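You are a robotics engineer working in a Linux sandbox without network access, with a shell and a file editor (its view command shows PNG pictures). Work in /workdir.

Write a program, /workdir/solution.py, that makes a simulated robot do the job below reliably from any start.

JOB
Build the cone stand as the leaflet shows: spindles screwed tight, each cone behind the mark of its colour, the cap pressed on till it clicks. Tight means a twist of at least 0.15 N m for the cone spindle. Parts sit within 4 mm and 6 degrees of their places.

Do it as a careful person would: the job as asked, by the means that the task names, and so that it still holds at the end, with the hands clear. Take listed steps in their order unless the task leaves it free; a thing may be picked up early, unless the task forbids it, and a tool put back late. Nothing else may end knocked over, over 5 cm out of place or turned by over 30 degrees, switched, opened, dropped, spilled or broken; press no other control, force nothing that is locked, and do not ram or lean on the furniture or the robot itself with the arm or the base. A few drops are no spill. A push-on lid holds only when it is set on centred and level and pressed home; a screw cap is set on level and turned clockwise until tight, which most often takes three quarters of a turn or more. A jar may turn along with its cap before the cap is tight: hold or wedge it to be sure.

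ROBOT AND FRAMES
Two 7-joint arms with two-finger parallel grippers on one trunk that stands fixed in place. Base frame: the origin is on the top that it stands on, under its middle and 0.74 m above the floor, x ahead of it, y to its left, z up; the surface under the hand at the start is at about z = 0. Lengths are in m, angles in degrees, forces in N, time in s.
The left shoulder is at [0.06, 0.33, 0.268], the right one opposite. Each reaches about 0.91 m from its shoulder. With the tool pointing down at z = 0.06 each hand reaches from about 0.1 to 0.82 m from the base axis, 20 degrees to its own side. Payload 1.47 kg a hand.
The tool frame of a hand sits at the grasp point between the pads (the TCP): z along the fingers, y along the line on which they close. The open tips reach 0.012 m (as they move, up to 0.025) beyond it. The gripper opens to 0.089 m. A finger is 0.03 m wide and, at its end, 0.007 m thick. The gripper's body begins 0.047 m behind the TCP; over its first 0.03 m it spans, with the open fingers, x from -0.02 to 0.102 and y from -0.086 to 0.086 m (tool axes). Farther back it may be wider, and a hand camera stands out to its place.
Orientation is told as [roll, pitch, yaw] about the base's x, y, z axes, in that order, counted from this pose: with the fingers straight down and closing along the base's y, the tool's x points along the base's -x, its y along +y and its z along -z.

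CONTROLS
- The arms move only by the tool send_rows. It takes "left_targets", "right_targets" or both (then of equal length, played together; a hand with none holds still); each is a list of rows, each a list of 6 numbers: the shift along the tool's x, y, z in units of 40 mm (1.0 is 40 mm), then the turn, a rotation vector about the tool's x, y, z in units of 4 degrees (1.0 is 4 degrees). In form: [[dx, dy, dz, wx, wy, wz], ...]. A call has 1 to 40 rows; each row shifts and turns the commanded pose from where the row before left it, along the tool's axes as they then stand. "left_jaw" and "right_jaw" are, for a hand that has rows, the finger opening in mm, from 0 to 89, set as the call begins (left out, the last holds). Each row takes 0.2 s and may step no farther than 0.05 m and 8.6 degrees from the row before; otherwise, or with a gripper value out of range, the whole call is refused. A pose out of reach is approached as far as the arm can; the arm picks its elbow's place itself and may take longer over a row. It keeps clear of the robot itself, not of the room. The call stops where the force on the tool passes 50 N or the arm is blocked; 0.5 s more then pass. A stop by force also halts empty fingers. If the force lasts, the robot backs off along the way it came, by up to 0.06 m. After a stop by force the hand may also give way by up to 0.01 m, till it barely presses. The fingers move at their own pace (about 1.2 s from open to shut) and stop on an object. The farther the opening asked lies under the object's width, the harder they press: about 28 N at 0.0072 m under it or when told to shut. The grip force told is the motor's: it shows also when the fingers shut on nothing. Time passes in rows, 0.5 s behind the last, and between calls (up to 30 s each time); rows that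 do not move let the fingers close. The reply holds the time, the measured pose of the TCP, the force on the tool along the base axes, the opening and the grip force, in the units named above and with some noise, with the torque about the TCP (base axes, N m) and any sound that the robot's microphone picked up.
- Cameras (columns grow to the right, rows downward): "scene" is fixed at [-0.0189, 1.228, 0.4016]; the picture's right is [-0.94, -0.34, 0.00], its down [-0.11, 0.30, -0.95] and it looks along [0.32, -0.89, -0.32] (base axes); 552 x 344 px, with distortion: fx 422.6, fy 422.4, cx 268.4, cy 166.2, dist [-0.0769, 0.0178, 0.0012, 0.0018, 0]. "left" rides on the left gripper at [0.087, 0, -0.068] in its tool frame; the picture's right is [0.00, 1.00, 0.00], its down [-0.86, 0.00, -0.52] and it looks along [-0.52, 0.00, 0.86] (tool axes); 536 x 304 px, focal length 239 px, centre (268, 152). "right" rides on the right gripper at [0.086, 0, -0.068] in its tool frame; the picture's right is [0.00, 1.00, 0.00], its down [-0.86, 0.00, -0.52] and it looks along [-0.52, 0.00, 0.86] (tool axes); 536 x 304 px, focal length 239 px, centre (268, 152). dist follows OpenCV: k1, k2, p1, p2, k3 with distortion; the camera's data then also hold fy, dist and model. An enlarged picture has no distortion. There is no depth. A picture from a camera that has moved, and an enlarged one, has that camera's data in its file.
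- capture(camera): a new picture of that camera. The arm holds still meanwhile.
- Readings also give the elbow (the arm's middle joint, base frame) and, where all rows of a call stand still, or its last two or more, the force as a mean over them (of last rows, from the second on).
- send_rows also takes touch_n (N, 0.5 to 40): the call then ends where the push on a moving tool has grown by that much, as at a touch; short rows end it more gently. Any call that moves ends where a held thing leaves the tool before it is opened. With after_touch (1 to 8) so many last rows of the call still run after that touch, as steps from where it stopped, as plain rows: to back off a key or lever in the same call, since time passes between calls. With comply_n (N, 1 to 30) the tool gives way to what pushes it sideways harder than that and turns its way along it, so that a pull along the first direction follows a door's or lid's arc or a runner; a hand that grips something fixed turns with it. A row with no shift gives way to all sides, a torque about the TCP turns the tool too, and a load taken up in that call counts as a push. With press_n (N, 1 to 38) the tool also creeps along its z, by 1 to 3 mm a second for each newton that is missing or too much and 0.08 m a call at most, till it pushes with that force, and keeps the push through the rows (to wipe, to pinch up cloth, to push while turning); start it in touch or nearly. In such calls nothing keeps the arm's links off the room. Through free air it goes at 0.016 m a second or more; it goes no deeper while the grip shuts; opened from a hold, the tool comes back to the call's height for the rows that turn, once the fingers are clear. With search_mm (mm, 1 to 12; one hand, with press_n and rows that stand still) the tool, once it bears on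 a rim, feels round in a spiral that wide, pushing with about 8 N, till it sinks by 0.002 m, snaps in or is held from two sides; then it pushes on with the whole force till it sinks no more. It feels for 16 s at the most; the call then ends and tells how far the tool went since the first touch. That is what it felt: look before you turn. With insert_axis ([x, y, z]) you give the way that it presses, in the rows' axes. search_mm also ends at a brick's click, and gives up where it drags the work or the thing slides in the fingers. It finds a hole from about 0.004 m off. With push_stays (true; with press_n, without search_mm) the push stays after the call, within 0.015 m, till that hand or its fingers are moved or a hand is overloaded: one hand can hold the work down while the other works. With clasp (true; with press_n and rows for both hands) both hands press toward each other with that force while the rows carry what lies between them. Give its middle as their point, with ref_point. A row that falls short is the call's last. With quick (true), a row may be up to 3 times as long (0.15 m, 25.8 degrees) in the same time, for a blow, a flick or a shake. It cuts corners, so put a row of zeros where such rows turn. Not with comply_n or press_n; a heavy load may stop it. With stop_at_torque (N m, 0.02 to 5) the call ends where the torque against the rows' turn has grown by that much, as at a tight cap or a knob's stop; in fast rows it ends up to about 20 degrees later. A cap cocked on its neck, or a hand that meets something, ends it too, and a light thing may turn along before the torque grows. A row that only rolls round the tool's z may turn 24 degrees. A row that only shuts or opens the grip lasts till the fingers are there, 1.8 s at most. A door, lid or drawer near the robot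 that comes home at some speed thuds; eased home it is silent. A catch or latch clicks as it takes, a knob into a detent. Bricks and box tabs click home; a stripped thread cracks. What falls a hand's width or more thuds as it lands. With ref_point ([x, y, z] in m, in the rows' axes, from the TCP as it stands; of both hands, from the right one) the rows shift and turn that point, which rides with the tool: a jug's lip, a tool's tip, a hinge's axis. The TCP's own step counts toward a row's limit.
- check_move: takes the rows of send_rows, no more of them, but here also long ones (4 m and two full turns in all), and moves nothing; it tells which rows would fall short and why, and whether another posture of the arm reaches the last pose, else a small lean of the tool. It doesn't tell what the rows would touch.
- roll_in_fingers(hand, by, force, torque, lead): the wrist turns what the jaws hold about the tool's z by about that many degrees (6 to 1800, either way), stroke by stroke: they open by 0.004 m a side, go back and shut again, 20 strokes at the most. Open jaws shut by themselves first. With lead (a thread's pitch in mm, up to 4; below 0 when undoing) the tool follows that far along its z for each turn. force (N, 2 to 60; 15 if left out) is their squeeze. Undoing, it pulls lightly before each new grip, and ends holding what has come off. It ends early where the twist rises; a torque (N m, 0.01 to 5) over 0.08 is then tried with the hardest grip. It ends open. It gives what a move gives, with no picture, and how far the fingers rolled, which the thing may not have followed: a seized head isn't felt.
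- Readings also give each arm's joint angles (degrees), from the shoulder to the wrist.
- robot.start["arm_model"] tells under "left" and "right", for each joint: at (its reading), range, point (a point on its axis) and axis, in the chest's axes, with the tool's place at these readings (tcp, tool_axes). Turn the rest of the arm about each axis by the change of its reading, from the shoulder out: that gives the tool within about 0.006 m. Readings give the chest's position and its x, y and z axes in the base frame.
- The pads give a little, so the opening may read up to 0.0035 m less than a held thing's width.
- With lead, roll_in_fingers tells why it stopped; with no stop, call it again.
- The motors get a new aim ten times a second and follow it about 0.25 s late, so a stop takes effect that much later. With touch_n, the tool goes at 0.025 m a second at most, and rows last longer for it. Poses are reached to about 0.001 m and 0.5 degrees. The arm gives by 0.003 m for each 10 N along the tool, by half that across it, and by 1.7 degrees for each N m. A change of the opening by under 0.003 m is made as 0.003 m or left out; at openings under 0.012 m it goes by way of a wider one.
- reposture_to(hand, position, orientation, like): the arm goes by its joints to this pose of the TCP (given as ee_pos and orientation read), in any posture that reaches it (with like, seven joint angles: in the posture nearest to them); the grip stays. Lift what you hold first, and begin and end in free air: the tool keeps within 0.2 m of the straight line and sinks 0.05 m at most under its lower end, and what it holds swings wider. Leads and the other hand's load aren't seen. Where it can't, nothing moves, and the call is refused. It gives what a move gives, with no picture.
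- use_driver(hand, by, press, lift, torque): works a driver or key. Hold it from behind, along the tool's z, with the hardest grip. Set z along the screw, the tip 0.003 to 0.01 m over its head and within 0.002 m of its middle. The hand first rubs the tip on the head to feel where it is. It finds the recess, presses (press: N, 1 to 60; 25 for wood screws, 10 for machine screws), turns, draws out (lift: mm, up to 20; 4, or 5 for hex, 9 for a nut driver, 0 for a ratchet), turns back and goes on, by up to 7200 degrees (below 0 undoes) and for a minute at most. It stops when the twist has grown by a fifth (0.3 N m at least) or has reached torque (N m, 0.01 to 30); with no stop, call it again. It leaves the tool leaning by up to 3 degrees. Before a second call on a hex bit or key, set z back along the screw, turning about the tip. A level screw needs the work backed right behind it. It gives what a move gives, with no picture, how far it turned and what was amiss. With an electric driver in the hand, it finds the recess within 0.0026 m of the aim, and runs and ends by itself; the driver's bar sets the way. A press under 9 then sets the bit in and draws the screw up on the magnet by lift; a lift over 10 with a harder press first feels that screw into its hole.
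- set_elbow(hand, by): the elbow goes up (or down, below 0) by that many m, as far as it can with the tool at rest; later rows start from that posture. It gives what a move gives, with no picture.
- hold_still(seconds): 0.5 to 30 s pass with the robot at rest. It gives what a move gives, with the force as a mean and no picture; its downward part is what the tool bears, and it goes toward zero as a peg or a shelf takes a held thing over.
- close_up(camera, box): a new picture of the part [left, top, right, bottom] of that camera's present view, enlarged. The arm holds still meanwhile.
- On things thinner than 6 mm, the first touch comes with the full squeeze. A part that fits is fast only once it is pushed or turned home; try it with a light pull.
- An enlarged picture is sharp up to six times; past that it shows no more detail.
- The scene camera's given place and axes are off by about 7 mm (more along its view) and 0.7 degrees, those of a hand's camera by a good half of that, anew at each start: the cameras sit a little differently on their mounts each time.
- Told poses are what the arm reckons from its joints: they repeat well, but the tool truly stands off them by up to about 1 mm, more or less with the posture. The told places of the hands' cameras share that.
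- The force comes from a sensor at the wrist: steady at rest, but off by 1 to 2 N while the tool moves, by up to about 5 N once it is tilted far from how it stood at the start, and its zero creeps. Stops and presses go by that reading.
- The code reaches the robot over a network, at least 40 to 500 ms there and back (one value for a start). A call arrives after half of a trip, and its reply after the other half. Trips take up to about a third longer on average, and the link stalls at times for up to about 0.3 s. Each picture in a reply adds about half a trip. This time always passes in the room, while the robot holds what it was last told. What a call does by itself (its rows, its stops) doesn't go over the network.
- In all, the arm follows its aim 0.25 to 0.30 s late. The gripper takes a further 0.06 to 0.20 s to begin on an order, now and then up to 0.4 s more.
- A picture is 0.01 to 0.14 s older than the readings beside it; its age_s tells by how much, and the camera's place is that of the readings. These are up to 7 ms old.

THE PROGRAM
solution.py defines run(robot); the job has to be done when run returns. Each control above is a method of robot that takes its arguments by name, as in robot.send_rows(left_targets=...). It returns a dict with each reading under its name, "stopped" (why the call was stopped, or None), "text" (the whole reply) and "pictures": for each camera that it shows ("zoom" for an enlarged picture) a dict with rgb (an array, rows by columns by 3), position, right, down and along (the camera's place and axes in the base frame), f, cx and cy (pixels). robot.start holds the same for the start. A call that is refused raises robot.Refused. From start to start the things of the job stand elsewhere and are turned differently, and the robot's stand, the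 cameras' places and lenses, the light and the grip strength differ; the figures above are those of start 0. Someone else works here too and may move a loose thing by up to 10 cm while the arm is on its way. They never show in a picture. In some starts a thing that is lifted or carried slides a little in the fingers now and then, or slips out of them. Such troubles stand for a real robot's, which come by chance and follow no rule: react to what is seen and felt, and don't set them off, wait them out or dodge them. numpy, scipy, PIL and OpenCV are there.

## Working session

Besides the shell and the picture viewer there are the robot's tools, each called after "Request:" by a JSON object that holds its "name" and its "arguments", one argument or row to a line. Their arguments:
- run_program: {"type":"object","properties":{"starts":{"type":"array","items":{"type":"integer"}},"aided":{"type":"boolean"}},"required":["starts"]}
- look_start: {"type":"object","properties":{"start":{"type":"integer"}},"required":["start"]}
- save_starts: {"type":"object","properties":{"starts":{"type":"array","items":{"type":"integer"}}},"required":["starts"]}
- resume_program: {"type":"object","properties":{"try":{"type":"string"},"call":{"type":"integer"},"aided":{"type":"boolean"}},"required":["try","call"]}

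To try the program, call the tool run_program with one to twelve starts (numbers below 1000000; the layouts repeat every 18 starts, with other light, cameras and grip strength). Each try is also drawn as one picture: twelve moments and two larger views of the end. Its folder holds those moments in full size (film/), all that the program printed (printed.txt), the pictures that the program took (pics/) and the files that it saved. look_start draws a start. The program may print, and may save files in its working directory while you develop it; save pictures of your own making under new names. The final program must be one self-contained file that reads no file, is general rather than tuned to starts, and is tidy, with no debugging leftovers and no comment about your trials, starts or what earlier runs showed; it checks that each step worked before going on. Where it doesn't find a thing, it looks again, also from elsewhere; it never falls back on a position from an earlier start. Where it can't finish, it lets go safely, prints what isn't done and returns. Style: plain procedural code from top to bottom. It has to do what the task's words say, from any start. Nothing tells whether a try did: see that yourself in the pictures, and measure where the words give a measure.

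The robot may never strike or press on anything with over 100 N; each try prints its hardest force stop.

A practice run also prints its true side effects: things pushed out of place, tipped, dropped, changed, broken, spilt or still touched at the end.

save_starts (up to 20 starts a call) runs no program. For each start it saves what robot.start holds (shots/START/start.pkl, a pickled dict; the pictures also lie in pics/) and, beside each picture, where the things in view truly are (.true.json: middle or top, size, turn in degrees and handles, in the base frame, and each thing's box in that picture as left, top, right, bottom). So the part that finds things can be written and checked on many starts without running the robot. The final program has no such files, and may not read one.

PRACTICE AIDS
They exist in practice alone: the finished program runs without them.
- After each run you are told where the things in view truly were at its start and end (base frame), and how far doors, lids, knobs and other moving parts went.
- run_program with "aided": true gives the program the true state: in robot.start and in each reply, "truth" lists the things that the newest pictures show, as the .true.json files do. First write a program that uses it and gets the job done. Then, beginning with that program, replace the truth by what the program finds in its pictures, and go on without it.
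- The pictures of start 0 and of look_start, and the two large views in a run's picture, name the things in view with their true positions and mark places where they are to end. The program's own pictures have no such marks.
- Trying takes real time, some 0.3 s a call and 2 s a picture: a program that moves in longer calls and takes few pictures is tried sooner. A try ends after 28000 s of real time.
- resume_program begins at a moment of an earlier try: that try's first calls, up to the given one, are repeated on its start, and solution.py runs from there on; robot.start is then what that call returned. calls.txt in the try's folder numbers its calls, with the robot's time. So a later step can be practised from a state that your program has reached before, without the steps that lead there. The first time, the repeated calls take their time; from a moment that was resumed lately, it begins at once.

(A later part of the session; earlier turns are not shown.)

```bash
cd /workdir; cat src/50_find.py src/55_look.py
```

```text
# ---------------------------------------------------------------- finding things

# Things known by two spots: their colours, how far apart they are, and the point between them.
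PAIRS = {"base": ("yellow", "red", 2 * MARK_X / 1000, np.array([0, MARK_Y, SLAB_TOP]) / 1000),
         "leaflet": ("yellow", "red", 0.086, on_leaflet(100, 100, 47, 47)[0] / 1000),
         "bar": ("red", "red", 0.170, np.array([0, 0, 0.012]))}
# Things known by one patch: its colour, the height of its middle, and the leans at which the thing can rest.
PATCHES = {"rack": ("wood", 0.015, [0]), "dish": ("cream", 0.005, [0]), "cap": ("dark", 0.011, [0]),
           "spindle": ("blue", 0.042, [0, 93.8]),
           "red cone": ("red", 0.095, [0, 98.6]), "yellow cone": ("yellow", 0.095, [0, 98.6]),
           "lower pole": ("cream", 0.075, [90]), "upper pole": ("cream", 0.085, [92])}


def colour_mask(view, colour):
    """Where the picture has this colour, with the table's grey taken as neutral."""
    pixels = view.smooth[::4, ::4].reshape(-1, 3)
    greys = pixels[(np.ptp(pixels, axis=1) < 0.3 * pixels.max(1)) & (pixels.max(1) > 60)]
    grey = state.greys.setdefault(view.hand, np.median(greys, 0))
    hue, saturation, value = cv2.split(cv2.cvtColor(view.smooth / grey, cv2.COLOR_RGB2HSV))
    if colour == "dark":
        return (value < 0.5) & (saturation < 0.5)
    if colour == "cream":
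        is_tinted = (saturation > 0.07) & (value > 0.8) | (saturation > 0.04) & (value > 1.15)
        return (hue > 15) & (hue < 70) & (saturation < 0.35) & is_tinted
    centre, width, least = {"red": (-3, 17, 0.3), "wood": (24, 10, 0.35),
                            "yellow": (48, 14, 0.42), "blue": (210, 20, 0.45)}[colour]
    return (np.abs(wrapped(hue - centre)) < width) & (saturation > least) & (value > 0.3)


def silhouette(view, points):
    return cv2.convexHull(np.clip(project(view, points), -3000, 3000).round().astype(np.int32))


def patches(view, colour, height):
    """The patches of a colour, taken as lying level at this height."""
    mask = colour_mask(view, colour).astype(np.uint8)
    for thing in standing_things():
        if colour == PATCHES.get(thing.kind, ["cream"])[0]:
            for points in (apply(thing.pose, part.points) for part in thing.pieces):
                if apply(inv(camera(view)), points)[:, 2].min() > 0.01 and thing.kind != "backdrop":
                    cv2.fillConvexPoly(mask, silhouette(view, points), 0)
    count, labels, sizes, _ = cv2.connectedComponentsWithStats(mask)
    found = []
    for label in np.flatnonzero(sizes[1:, cv2.CC_STAT_AREA] >= 5) + 1:
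        points = on_level(view, np.argwhere(labels == label)[:, ::-1], height)[:, :2]
        centre, sides, angle = cv2.minAreaRect(points.astype(np.float32))
        found.append(SimpleNamespace(centre=np.array(centre), length=max(sides), pixels=len(points),
                                     direction=angle + 90 * (sides[1] > sides[0])))
    return found


def guesses(kind, view):
    """Poses at which the picture's colours suggest such a thing."""
    found = []
    if kind in PAIRS:
        *colours, distance, between = PAIRS[kind]
        spots = ([p.centre for p in patches(view, colour, between[2]) if 0.006 < p.length < 0.05] for colour in colours)
        for first, second in itertools.product(*spots):
            if abs(norm(second - first) / distance - 1) < 0.12:
                found += [shift(*(first + second) / 2) @ turn(z=heading(second - first) + flip) @ shift(*-between[:2])
                          for flip in (0, 180)]
        return found
    colour, height, leans = PATCHES[kind]
    points = corners(new_thing(kind, None))
    for tilt in leans:
        attitude = raised(turn(y=tilt), -apply(turn(y=tilt), points)[:, 2].min())
        anchor = apply(attitude, [0, 0, height])
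        for patch, flip in itertools.product(patches(view, colour, anchor[2]), (0, 180)):
            pose = shift(*patch.centre) @ turn(z=patch.direction + flip) @ shift(*-anchor[:2]) @ attitude
            if (tilt or kind == "rack" or not flip) and 0.2 < patch.pixels / (
                    cv2.contourArea(silhouette(view, apply(pose, points))) + 1) < 1.5:
                found.append(pose)
    if kind.endswith("pole"):
        found += [rack.pose @ shift(x, 0, 0.012) for rack in all_of("rack") for x in (-0.045, 0.045)]
    return found


def all_of(kind):
    return [thing for thing in state.things if thing.kind == kind]


def resting_spread(thing):
    """How a thing that rests on the table may differ from its pose: shifts, then turns."""
    if thing.kind.endswith("pole") and lean(thing.pose) < 10:
        return np.array([0.003, 0.003, 0, 0.3, 0.3, 3])
    is_round = thing.kind in GRIPS and GRIPS[thing.kind].spin < 90 and not 30 < lean(thing.pose) < 150
    return np.array([0.01, 0.01, 0, 0, 0, 0 if is_round else 8])


def match_resting(thing, view, span=0.012):
    spread = resting_spread(thing)
    frame = shift(*features(thing).mean(0)[:2])
    return match(thing, view, frame, spread, [span, span, 0, 0, 0, spread[5] if spread[5] > 3 else 0])


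def features(thing):
    return apply(thing.pose, np.vstack([part.points for part in thing.pieces if part.tone]))


def evidence(thing, views):
    """How well the views agree that the thing is about where its pose says."""
    sightings = [match_resting(new_thing(thing.kind, thing.pose), view, 0.006) for view in views]
    shares = np.array([sighting.share for sighting in sightings]) ** 2
    return shares @ [sighting.support for sighting in sightings] / (shares.sum() + 0.15)


def detect(kind, views):
    """The things of this kind that the views show apart from the known ones, the surest first."""
    found = []
    for view in views:
        for pose in guesses(kind, view):
            thing = new_thing(kind, pose)
            if min(norm(middle(thing) - arm.shoulder) for arm in state.arms.values()) > 0.85:
                continue
            if match_resting(thing, view, 0.02 if kind in ("dish", "red cone", "yellow cone") else 0.008).support < 0.4:
                continue
            spot = np.array([[*middle(thing), 0]])
            taken = kind != "base" and clearance(spot, solids(standing_things() + fixtures())) < 0.002
            twice = any(norm(middle(thing) - middle(t)) < 0.004 and np.allclose(thing.pose, t.pose, atol=0.1)
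                        for t in found)
            if not taken and not twice:
                thing.evidence = evidence(thing, views)
                found.append(thing)
    return sorted((thing for thing in found if thing.evidence > 0.45), key=lambda thing: -thing.evidence)


# ---------------------------------------------------------------- looking round

HIGH = 0.40


def home(hand, azimuth, radius):
    """A high pose, in this direction from the shoulder, from which the camera looks down on the table."""
    return (shift(*state.arms[hand].shoulder[:2], HIGH) @ turn(z=azimuth) @ shift(x=radius)
            @ turn(z=180) @ DOWN @ turn(y=15))


def bearing(hand, point):
    return heading(point - state.arms[hand].shoulder)


def look_from(hand, pose):
    travel(hand, pose)
    return take(hand)


def overlooks(hand, point):
    """Free poses from which the point is seen from above, each from another side."""
    radius = norm((point - state.arms[hand].shoulder)[:2])
    poses = (home(hand, bearing(hand, point) + swing, np.clip(radius + beyond, 0.22, 0.45))
             for swing, beyond in ((0, 0.03), (-30, 0.08), (30, 0.08), (0, -0.1), (-60, 0), (60, 0), (0, 0.2)))
    return (pose for pose in poses if is_free(hand, pose))


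def find(kind, point, views):
    """Finds a thing of this kind in the views, to which more from round the point are added while it is in doubt."""
    found = detect(kind, views)
    for pose in overlooks(state.main, point):
        if found and (len(views) > 1 or found[0].evidence > 0.7):
            break
        if not any(is_like(view.tool, pose, 0.01, 3) for view in views):
            views.append(look_from(state.main, pose))
            found = detect(kind, views)
    if not found:
        raise Failed("no %s is to be seen" % kind)
    return found[0]


def rise(hand):
    """Goes straight up, above everything on the table."""
    if tcp(hand)[2, 3] < HIGH - 0.01:
        move(hand, raised(tcp(hand), HIGH - tcp(hand)[2, 3]))


def find_again(thing):
    for hand in HANDS:
        rise(hand)
    put(thing, find(thing.kind, middle(thing), []).pose)
    thing.lost = False


def put(thing, pose):
    """Gives the thing a new pose, and takes along what is built on it."""
    for rider in state.things:
        if rider.carrier is thing:
            put(rider, pose @ inv(thing.pose) @ rider.pose)
    thing.pose = pose


def notice_changes(view):
    """Follows the loose things that the view shows to have been moved. Tells whether there were any."""
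    changed = False
    for thing in standing_things():
        if thing.kind in GRIPS and not thing.carrier:
            sighting = match_resting(new_thing(thing.kind, thing.pose), view, 0.006)
            if sighting.share > 0.5 and sighting.support < 0.35:
                thing.lost = True
                found = [t for t in detect(thing.kind, [view]) if 0.01 < norm(middle(t) - middle(thing)) < 0.13]
                thing.lost = False
                if found and found[0].evidence > 0.6:
                    thing.pose, changed = found[0].pose, True
    return changed


def viewpoint(hand, point, distance, swing, off_axis=18):
    """The upright tool pose that has the point before its camera, turned by `swing` from facing the arm."""
    yaw = heading(point - state.arms[hand].shoulder) + 180 + swing
    ray = distance * np.array([-np.sin(np.radians(off_axis)), 0, np.cos(np.radians(off_axis))])
    return shift(*point) @ turn(z=yaw) @ DOWN @ shift(*-(state.mounts[hand][:3, 3] + ray))


def is_free(hand, pose):
    angles = posture(hand, pose)
    return (angles is not None and awkwardness(angles) < 3
            and path_clearance(hand, angles, line_of(pose, raised(pose, 0.15), 0.03)) > 0.025)


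def calibrate(record, viewpoints):
    """Looks at the base from further sides, and finds its pose together with the camera's true mount."""
    hand, base = state.main, state.base
    for distance, swing, off_axis in viewpoints:
        pose = viewpoint(hand, middle(base), distance, swing, off_axis)
        if not is_free(hand, pose):
            continue
        travel(hand, pose)
        frame = shift(*middle(base))
        sighting = match(new_thing("base", base.pose), take(hand, features(base), 0.02), frame,
                         [0.01, 0.01, 0.01, 0.5, 0.5, 3], [0.014, 0.014, 0, 0, 0, 0])
        if sighting.support > 0.45:
            close = np.abs(sighting.misses) < 1.5
            sighting.points, sighting.planes = sighting.points[close], sighting.planes[close]
            record.sightings.append(sighting)
            state.mounts[hand] = record.mount
            solve(base, record.pose, record.sightings, frame, resting_spread(base), 0.02,
                  [0.002, 0.002, 0.005, 0.3, 0.3, 0.3], 0.0003)


def park(hand):
    """Draws the hand in, turns it away from the work as far as the room allows, and stands the arm up."""
    away = 1 if hand == "left" else -1
    for azimuth in (70, 35, 0, -35):
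        way = [home(hand, a, 0.2) for a in np.linspace(bearing(hand, tcp(hand)[:3, 3]), away * azimuth, 6)]
        if all(is_free(hand, pose) for pose in way):
            travel(hand, way[-1])
            return move(hand, raised(home(hand, away * azimuth, 0.22), 0.25))


def find_base():
    """Looks down with both hands, first from the directions in which they stand."""
    views, first = [], {hand: bearing(hand, tcp(hand)[:3, 3]) for hand in HANDS}
    for hand in HANDS:
        rise(hand)
    for part, radius in ((1, 0.27), (0.5, 0.24), (0, 0.24), (1, 0.33)):
        views += [look_from(hand, home(hand, part * first[hand], radius)) for hand in HANDS]
        found = detect("base", views)
        if found and found[0].evidence > 0.6:
            return found[0]
    raise Failed("no base is to be seen")


def find_parts(behind, views):
    """Adds the kit's parts to the known things. One that is not found counts as lost till it is needed."""
    for side in (-0.26, 0.28):
        poses = overlooks(state.main, apply(state.base.pose, [side, 0.03, 0]))
        views += [look_from(state.main, pose) for pose in itertools.islice(poses, 1)]
    for kind in ("red cone", "yellow cone", "rack", "dish", "dish", "bar",
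                 "lower pole", "upper pole", "spindle", "spindle", "cap"):
        try:
            thing = find(kind, behind, views)
        except Failed:
            thing = new_thing(kind, shift(*behind))
            thing.lost = True
        state.things.append(thing)
    state.area = ConvexHull([middle(thing)[:2] for thing in standing_things() if thing.kind in GRIPS]
                            + [*apply(state.base.pose, corners(state.base))[:, :2]])


def survey():
    """Finds the kit, chooses the hand that builds, and measures how its camera sits."""
    state.things, state.bulges = [], []
    base = state.base = find_base()
    state.things.append(base)
    hand = state.main = min(HANDS, key=lambda h: norm(middle(base) - state.arms[h].shoulder))
    idle = other(hand)
    travel(idle, home(idle, bearing(idle, tcp(idle)[:3, 3]), 0.2))

    views, behind = [], apply(base.pose, [0, 0.14, 0])
    leaflet = find("leaflet", behind, views)
    backdrop = shift(*leaflet.pose[:2, 3]) @ turn(z=heading(base.pose[:, 0]))
    state.things += [leaflet, new_thing("backdrop", backdrop)]
    park(idle)
    state.bulges = [SimpleNamespace(pose=shift(*arm_balls(idle, joints(idle))[0, :2]), pieces=BULGE)]

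    record = SimpleNamespace(mount=state.mounts[hand], pose=base.pose, sightings=[])
    calibrate(record, [(0.36, 0, 15), (0.34, 80, 25), (0.34, -80, 25)])
    find_parts(behind, views)
    calibrate(record, [(0.2, -50, 15), (0.2, 0, 25), (0.2, 50, 15)])
    if len(record.sightings) < 3:
        raise Failed("the base could not be measured")
    for thing in standing_things():
        if thing.kind not in ("base", "backdrop"):
            match_resting(thing, max(views, key=lambda view: outline(thing, view).share))
    state.red_side = red_side(base, views)


def red_side(base, views):
    """On which side of the base's middle its red mark lies: -1 or 1."""
    votes = 0
    for view, side in itertools.product(views, (-1, 1)):
        pixel = project(view, apply(base.pose, np.array([side * MARK_X, MARK_Y, SLAB_TOP]) / 1000))
        if inside(view, pixel):
            x, y = pixel.round().astype(int)
            votes += side * (int(colour_mask(view, "red")[y, x]) - int(colour_mask(view, "yellow")[y, x]))
    if not votes:
        raise Failed("the colours of the marks could not be told")
    return np.sign(votes)
```

```bash
cd /workdir; cat src/60_plan.py src/70_handle.py
```

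```text
# ---------------------------------------------------------------- choosing grasps

def grip(width, upright, lying=(), spin=20, slant=45):
    """A thing's width, and the heights along its axis at which it is taken when upright and when lying."""
    return SimpleNamespace(width=width / 1000, upright=np.array(upright) / 1000, lying=np.array(lying) / 1000,
                           spin=spin, slant=slant)


GRIPS = {"dish": grip(24, [10], slant=25),
         "spindle": grip(22, [73], [45, 62, 28, 10]),
         "red cone": grip(52, [132], [95, 120, 70]),
         "yellow cone": grip(52, [132], [95, 120, 70]),
         "lower pole": grip(16, [126, 138], [100, 75, 125], spin=90),
         "upper pole": grip(16, [120], [95, 70, 120], spin=90),
         "bar": grip(24, [13], spin=180, slant=25),
         "cap": grip(25, [13], [9])}
TILTS = (0, 10, 20, 30, 37, 45, 55, 65, 75, 90, 105, 120)
BACK_OFF = 0.085


def padded_hand(opening):
    spheres = hand_balls(opening)
    spheres[spheres[:, 3] > 0.01, 3] += 0.004
    return spheres


def hand_room(pose, opening, width, room, own):
    """The least room round the hand at a grasp or a release, and on its ways there and away."""
    opened, back = padded_hand(opening), pose @ shift(z=-BACK_OFF)
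    least = min(clearance(moved_balls(pose, opened), room + own), clearance(moved_balls(pose, hand_balls(width)), room))
    for way, obstacles in ((line_of(pose, back), room + own), (line_of(back, raised(back, 0.2), 0.02), room),
                           (line_of(pose, raised(pose, 0.2)), room)):
        if least > 0:
            least = min(least, clearance(moved_balls(way, opened), obstacles))
    return least


def stance(hand, pose, hover, things):
    """How awkward the arm is at the pose, and its joint angles at the hover before it; None if it cannot.

    A pose like one at which something has gone wrong counts as more awkward.
    """
    found = postures(hand, pose)
    if not len(found):
        return None
    cost = awkwardness(found) + np.abs(found[:, 6]) / 200
    body = moved_balls(pose, HAND_BODY[HAND_BODY[:, 2] > -0.16])
    room = things + solids([TABLE, MAST, state.arms[other(hand)].column] + state.bulges)
    for k in np.argsort(cost)[:24:3]:
        links = arm_balls(hand, found[k])
        if clearance(links, room) < 0.015 or ball_clearance(body, links[:12]) < 0.005:
            continue
        angles = posture(hand, hover, found[k])
        if angles is not None and np.abs(angles - found[k]).max() < 60:
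            setbacks = sum(is_like(tried, pose, 0.02, angle) for tried in state.tried for angle in (15, 50, 181))
            return SimpleNamespace(cost=cost[k] + setbacks, angles=angles)
    return None


def surroundings(thing):
    """The other things, the same with the robot's fixed parts, and all of that with the table."""
    things = solids([t for t in standing_things() if t is not thing])
    return things, things + solids(fixtures()), things + solids(fixtures() + [TABLE])


def crowding(pose, opening, others):
    return 3 * max(0, 1 - clearance(moved_balls(pose, padded_hand(opening)), others) / 0.012)


def pickups(thing):
    """Every way to take hold of the thing where it is, the best first."""
    spec, lying = GRIPS[thing.kind], lean(thing.pose) > 30
    things, others, room = surroundings(thing)
    own, found = solids([thing]), []
    for (rank, height), spin, tilt in itertools.product(enumerate(spec.lying if lying else spec.upright),
                                                        range(0, 360, spec.spin), {*TILTS, *np.negative(TILTS)}):
        frame = shift(z=height) @ turn(z=spin) @ DOWN @ turn(y=tilt)
        world = thing.pose @ frame
        slant, roll = lean(world @ DOWN), np.degrees(np.arcsin(abs(world[2, 1])))
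        if slant > spec.slant + 6 * lying + 0.5 or roll > 25:
            continue
        for margin, depth in itertools.product((0.008, 0.004), (0.011, 0.008, 0.0055, 0.003, 0.001, -0.001)):
            if lying and depth * abs(np.sin(np.radians(tilt))) + 0.012 * abs(np.cos(np.radians(tilt))) < 0.0028:
                continue
            grasp, opening = frame @ shift(z=depth - finger_tip(spec.width)), spec.width + 2 * margin
            pose = thing.pose @ grasp
            if hand_room(pose, opening, spec.width, room, own) < 0.0012:
                continue
            cost = slant / 30 + roll / 10 + rank * 0.4 + (margin < 0.008) + crowding(pose, opening, others)
            arm = stance(state.main, pose, pose @ shift(z=-BACK_OFF), things)
            if arm:
                found.append(SimpleNamespace(hand=state.main, grasp=grasp, opening=opening, tilt=tilt,
                                             angles=arm.angles, cost=cost + arm.cost))
            break
    return sorted(found, key=lambda pickup: pickup.cost)


def best_transfer(thing, choices, goals, rise):
    """The best of the pickups with which the thing can be set down at one of the goal poses, or None."""
    things, others, room = surroundings(thing)
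    width, best, known = GRIPS[thing.kind].width, None, {}
    for pickup, goal in itertools.product(choices, goals):
        if best and pickup.cost >= best.cost:
            break
        pose = goal @ pickup.grasp
        key = (pickup.hand, pickup.opening, *(pose[:3].ravel() * 2000).round())
        if key not in known:
            known[key] = None
            if lean(pose @ DOWN) < 70 and hand_room(pose, pickup.opening, width, room, []) > 0.0012:
                known[key] = stance(pickup.hand, pose, raised(pose, rise), things)
        if known[key]:
            cost = pickup.cost + known[key].cost + crowding(pose, pickup.opening, others) + lean(pose @ DOWN) / 60
            if not best or cost < best.cost:
                best = SimpleNamespace(pickup=pickup, goal=goal, rise=rise, angles=known[key].angles, cost=cost)
    return best


def spot_costs(thing, spots):
    """For places on the table: how poor each is, the room round it, and how far it lies beyond the kit's area."""
    others = surroundings(thing)[1]
    room = np.array([min(clearance(np.array([[*spot, 0.01, 0]]), others, 0.12) + 0.04,
                         clearance(np.array([[*spot, 0.15, 0]]), others, 0.16)) for spot in spots])
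    radius = norm(spots - state.arms[state.main].shoulder[:2], axis=1)
    beyond = (spots @ state.area.equations[:, :2].T + state.area.equations[:, 2]).max(1)
    return (0.16 - room + np.maximum(np.abs(radius - 0.37) - 0.07, 0) + 3 * np.maximum(beyond, 0)) / 0.03, room, beyond


def open_spots(thing):
    """Bare places on the table among the kit's parts, those with most room and in easy reach first."""
    low, high = state.area.min_bound, state.area.max_bound
    spots = np.mgrid[low[0]:high[0]:0.02, low[1]:high[1]:0.02].reshape(2, -1).T
    cost, room, beyond = spot_costs(thing, spots)
    chosen = []
    for k in np.argsort(cost + norm(spots - middle(thing)[:2], axis=1) / 0.2):
        if room[k] > 0.08 and beyond[k] < 0 and all(norm(spots[k] - spot) > 0.07 for spot in chosen):
            chosen.append(spots[k])
    return chosen[:6]


def righting_cost(thing, pose):
    """How awkward the slanting grasp would be with which the thing, lying at this pose, can be stood up."""
    things, others, _ = surroundings(thing)
    grasp = shift(*middle(new_thing(thing.kind, pose))[:2], 0.03) @ turn(z=heading(pose[:, 2])) @ DOWN @ turn(y=30)
    arm = stance(state.main, grasp, grasp @ shift(z=-BACK_OFF), things)
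    return arm.cost + 3 * crowding(grasp, 0.04, others) + 3 if arm else 20


def plan_detour(thing, choices, rested):
    """A transfer to an open place from which the thing is easier to take, upright or as it lay; or None."""
    as_it_lay = shift(*-middle(new_thing(thing.kind, rested))[:2]) @ rested
    plans = []
    for rank, spot in enumerate(open_spots(thing)):
        turns = [shift(*spot) @ turn(z=yaw) for yaw in range(0, 360, 20)]
        ways = [(0, turns)]
        if lean(rested) > 30:
            ways += [(righting_cost(thing, pose @ as_it_lay), [pose @ as_it_lay]) for pose in turns]
        for later, goals in sorted(ways, key=lambda way: way[0])[:7]:
            plan = best_transfer(thing, choices[:40], goals, 0.04)
            if plan:
                plan.cost = max(plan.cost, later) + 0.2 * later + 0.3 * rank
                plans.append(plan)
        if plans and rank > 1:
            break
    return min(plans, key=lambda plan: plan.cost, default=None)


def shoving_pose(thing, along, attitude, height):
    """The pose, in this attitude, with the shut fingertips this high and just behind the thing."""
    spheres, own = hand_balls(0), solids([thing])
    turned = moved_balls(attitude, spheres)
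    tip = apply(attitude, [0, 0, finger_tip(0)])
    pose = shift(*(middle(thing) - tip)[:2], height - (turned[:, 2] - turned[:, 3]).min()) @ attitude
    while clearance(moved_balls(pose, spheres), own) < 0.004:
        pose = shift(*-0.003 * along) @ pose
    return pose


def plan_shove(thing):
    """The best straight push with the shut fingers that brings a hemmed-in thing into the open; or None."""
    things, others, room = surroundings(thing)
    points = apply(thing.pose, corners(thing)[::3])
    body, is_lying = np.c_[points, np.zeros(len(points))], 30 < lean(thing.pose) < 150
    squeeze = min(clearance(body, others), 0.003) - 0.003
    axis, lanes, plans = heading(thing.pose[:, 2 if is_lying else 0]), [], []
    for swing, length in itertools.product(range(0, 360, 30), (0.04, 0.06, 0.08, 0.1, 0.12)):
        along = turn(z=axis + swing)[:3, 0]
        if clearance(moved_balls(line_of(np.eye(4), shift(*length * along)), body), others) > squeeze:
            cost = spot_costs(thing, (middle(thing) + length * along)[None, :2])[0][0]
            lanes.append((cost + length / 0.1 + 2 * is_lying * (swing % 180 > 0), swing, length))
    for cost, swing, length in sorted(lanes)[:8]:
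        along = turn(z=axis + swing)[:3, 0]
        for yaw, tilt, roll, height in itertools.product((0, 180, 90, 270), (0, 20, -20, 35, -35), (0, 20, -20),
                                                         (0.004, 0.015)):
            own_cost = cost + np.hypot(tilt, roll) / 40 + (yaw % 180 > 0) + (height > 0.01) / 2
            if height > top(thing) - 0.007 or any(plan.cost < own_cost for plan in plans):
                continue
            start = shoving_pose(thing, along, turn(z=axis + swing + yaw) @ DOWN @ turn(y=tilt) @ turn(x=roll), height)
            end = shift(*(length + 0.004) * along) @ start
            if all(hand_room(pose, 0, 0, room, []) > 0.002 for pose in line_of(start, end, 0.03)):
                arms = [stance(state.main, pose, pose @ shift(z=-BACK_OFF), things) for pose in (start, end)]
                if all(arms):
                    plans.append(SimpleNamespace(start=start, end=end, angles=arms[0].angles,
                                                 cost=own_cost + max(arm.cost for arm in arms)))
    return min(plans, key=lambda plan: plan.cost, default=None)


# ---------------------------------------------------------------- taking and setting down

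def look_at(hand, thing, span):
    """Measures a resting thing anew. If it is not where it was, it counts as lost."""
    before = thing.pose
    sighting = match_resting(thing, take(hand, features(thing)), span)
    if sighting.shown < 20:
        thing.pose = before
    elif sighting.support < 0.4:
        thing.pose, thing.lost = before, True
        raise Failed("the %s is not where it was" % thing.kind)


def pick(thing, pickup):
    """Takes hold of the thing, looking at it again on the way down, and lifts it clear."""
    hand, planned = pickup.hand, middle(thing)
    state.tried.append(thing.pose @ pickup.grasp)
    travel(hand, thing.pose @ pickup.grasp @ shift(z=-BACK_OFF), pickup.angles)
    set_jaw(hand, pickup.opening)
    if notice_changes(take(hand)):
        raise Failed("something has been moved")
    look_at(hand, thing, 0.012)
    if norm(middle(thing) - planned) > 0.005:
        state.tried.pop()
        raise Failed("the %s has shifted" % thing.kind)
    if not can_move(hand, thing.pose @ pickup.grasp):
        raise Failed("the arm cannot come at the %s that way" % thing.kind)

    state.retreats[hand] = tcp(hand)
    for back, step in ((0.045, 0.005), (0, 0.003)):
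        goal = thing.pose @ pickup.grasp @ shift(z=-back)
        if move(hand, goal, step, touch_n=5)["stopped"] or apart(tcp(hand), goal) > 0.003:
            raise Failed("the fingers met something on the way to the %s" % thing.kind)
        seen = thing.pose
        look_at(hand, thing, 0.004)
        if not back and apart(seen, thing.pose) > 0.002:
            move(hand, thing.pose @ pickup.grasp, 0.002, touch_n=5)
    set_jaw(hand, 0)
    if abs(gap(hand) - GRIPS[thing.kind].width) > 0.006:
        set_jaw(hand, pickup.opening)
        thing.lost = True
        raise Failed("the fingers did not close on the %s" % thing.kind)

    # The pads centre the thing and square it up, all but its pitch between them.
    pads = shift(z=finger_tip(gap(hand)) - 0.008)
    off = inv(thing.pose @ pickup.grasp @ pads) @ tcp(hand) @ pads
    grasp = pickup.grasp @ pads @ shift(off[0, 3], 0, off[2, 3]) @ turn(y=rotation_vector(off)[1]) @ inv(pads)
    state.loads[hand] = SimpleNamespace(hand=hand, thing=thing, grasp=grasp, opening=pickup.opening,
                                        rested=thing.pose, cost=0, tries=0)
    taken, state.retreats[hand] = tcp(hand), None
    if move(hand, raised(taken, 0.04), 0.005, touch_n=15)["stopped"]:
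        move(hand, taken, 0.003, touch_n=15)
        let_go(hand)
        raise Failed("the %s does not come up freely" % thing.kind)
    state.tried.pop()


def measure_load(hand):
    """Finds how the held thing sits between the fingers now. Tells whether it could be made out."""
    load = state.loads[hand]
    thing, before = load.thing, load.thing.pose
    pads = tcp(hand) @ shift(z=finger_tip(gap(hand)) - 0.008)
    view, best = take(hand, features(thing), 0.015), None
    for spread, span in (([0.0007, 0.0002, 0.0004, 0.2, 0.6, 0.2], [0.001, 0, 0, 0, 0, 0]),
                         ([0.003, 0.0003, 0.003, 0.7, 4, 0.5], [0.006, 0, 0.006, 0, 6, 0]),
                         ([0.008, 0.0005, 0.010, 1.5, 12, 1], [0.012, 0, 0.018, 0, 20, 0])):
        thing.pose = before
        sighting = match(thing, view, pads, spread, span)
        if not best or sighting.support > best.support + 0.07:
            best = sighting
        if best.support > 0.9:
            break
    thing.pose = best.pose if best.support > 0.45 else before
    load.grasp = inv(thing.pose) @ tcp(hand)
    return best.support > 0.45


def lower(hand, by, push=3):
    """Goes down, slowly at the end, till it has come that far or pushes with that force. Tells which."""
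    start = state.aims[hand]
    slow = raised(start, -max(0, by - 0.011))
    poses = line_of(start, slow, 0.003)[1:] + line_of(slow, raised(start, -by), 0.001)[1:]
    return bool(send(hand, poses, touch_n=push)["stopped"])


def let_go(hand):
    load, state.loads[hand] = state.loads[hand], None
    set_jaw(hand, load.opening)
    state.retreats[hand] = tcp(hand) @ shift(z=-BACK_OFF)


def retreat(hand):
    """Draws the hand back from where it worked. A held thing that will not come along is let go."""
    load, pose = state.loads[hand], state.retreats[hand]
    if pose is None:
        return
    if load and move(hand, pose, 0.003, touch_n=6)["stopped"]:
        load.thing.lost = True
        let_go(hand)
    pose, state.retreats[hand] = state.retreats[hand], None
    move_freely(hand, pose, step=0.015)


def set_down(hand, plan):
    """Sets the held thing on a bare place of the table."""
    load = state.loads[hand]
    thing = load.thing
    state.tried.append(plan.goal @ load.grasp)
    travel(hand, raised(plan.goal @ load.grasp, plan.rise), plan.angles)
    state.retreats[hand] = tcp(hand)
    measure_load(hand)
    if not move(hand, raised(plan.goal @ load.grasp, 0.008), 0.004, touch_n=4)["stopped"]:
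        if not lower(hand, 0.011, 2):
            lower(hand, 0.011, 2)
    thing.pose = shift(*(thing.pose - plan.goal)[:2, 3]) @ plan.goal
    thing.detours += 1
    state.tried.pop()
    let_go(hand)
    retreat(hand)
    look_at(hand, thing, 0.012)


def carry(thing, plan):
    pick(thing, plan.pickup)
    set_down(plan.pickup.hand, plan)


def shove(thing, plan):
    """Pushes the thing along the table with the shut fingers, and finds it again."""
    hand, planned = state.main, thing.pose
    state.tried.append(plan.start)
    travel(hand, plan.start @ shift(z=-BACK_OFF), plan.angles)
    set_jaw(hand, 0)
    look_at(hand, thing, 0.012)
    state.retreats[hand] = tcp(hand)
    start, end = (shift(*(thing.pose - planned)[:3, 3]) @ pose for pose in (plan.start, plan.end))
    if apart(start, plan.start) > 0.005 or move(hand, start, 0.004, touch_n=5)["stopped"]:
        raise Failed("the fingers cannot get behind the %s" % thing.kind)
    move(hand, end, 0.004, touch_n=6)
    thing.pose, thing.lost = shift(*(tcp(hand) - start)[:2, 3]) @ thing.pose, True
    thing.detours += 1
    state.retreats[hand] = shift(*(start - end)[:3, 3] / 10) @ tcp(hand) @ shift(z=-BACK_OFF)
    retreat(hand)
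    find_again(thing)


def put_aside(hand):
    """Frees the hand: what it holds goes to an open place or, failing that, back to where it was taken."""
    load = state.loads[hand]
    if load:
        back = SimpleNamespace(goal=load.rested, rise=0.04, angles=None)
        set_down(hand, plan_detour(load.thing, [load], load.rested) or back)
```

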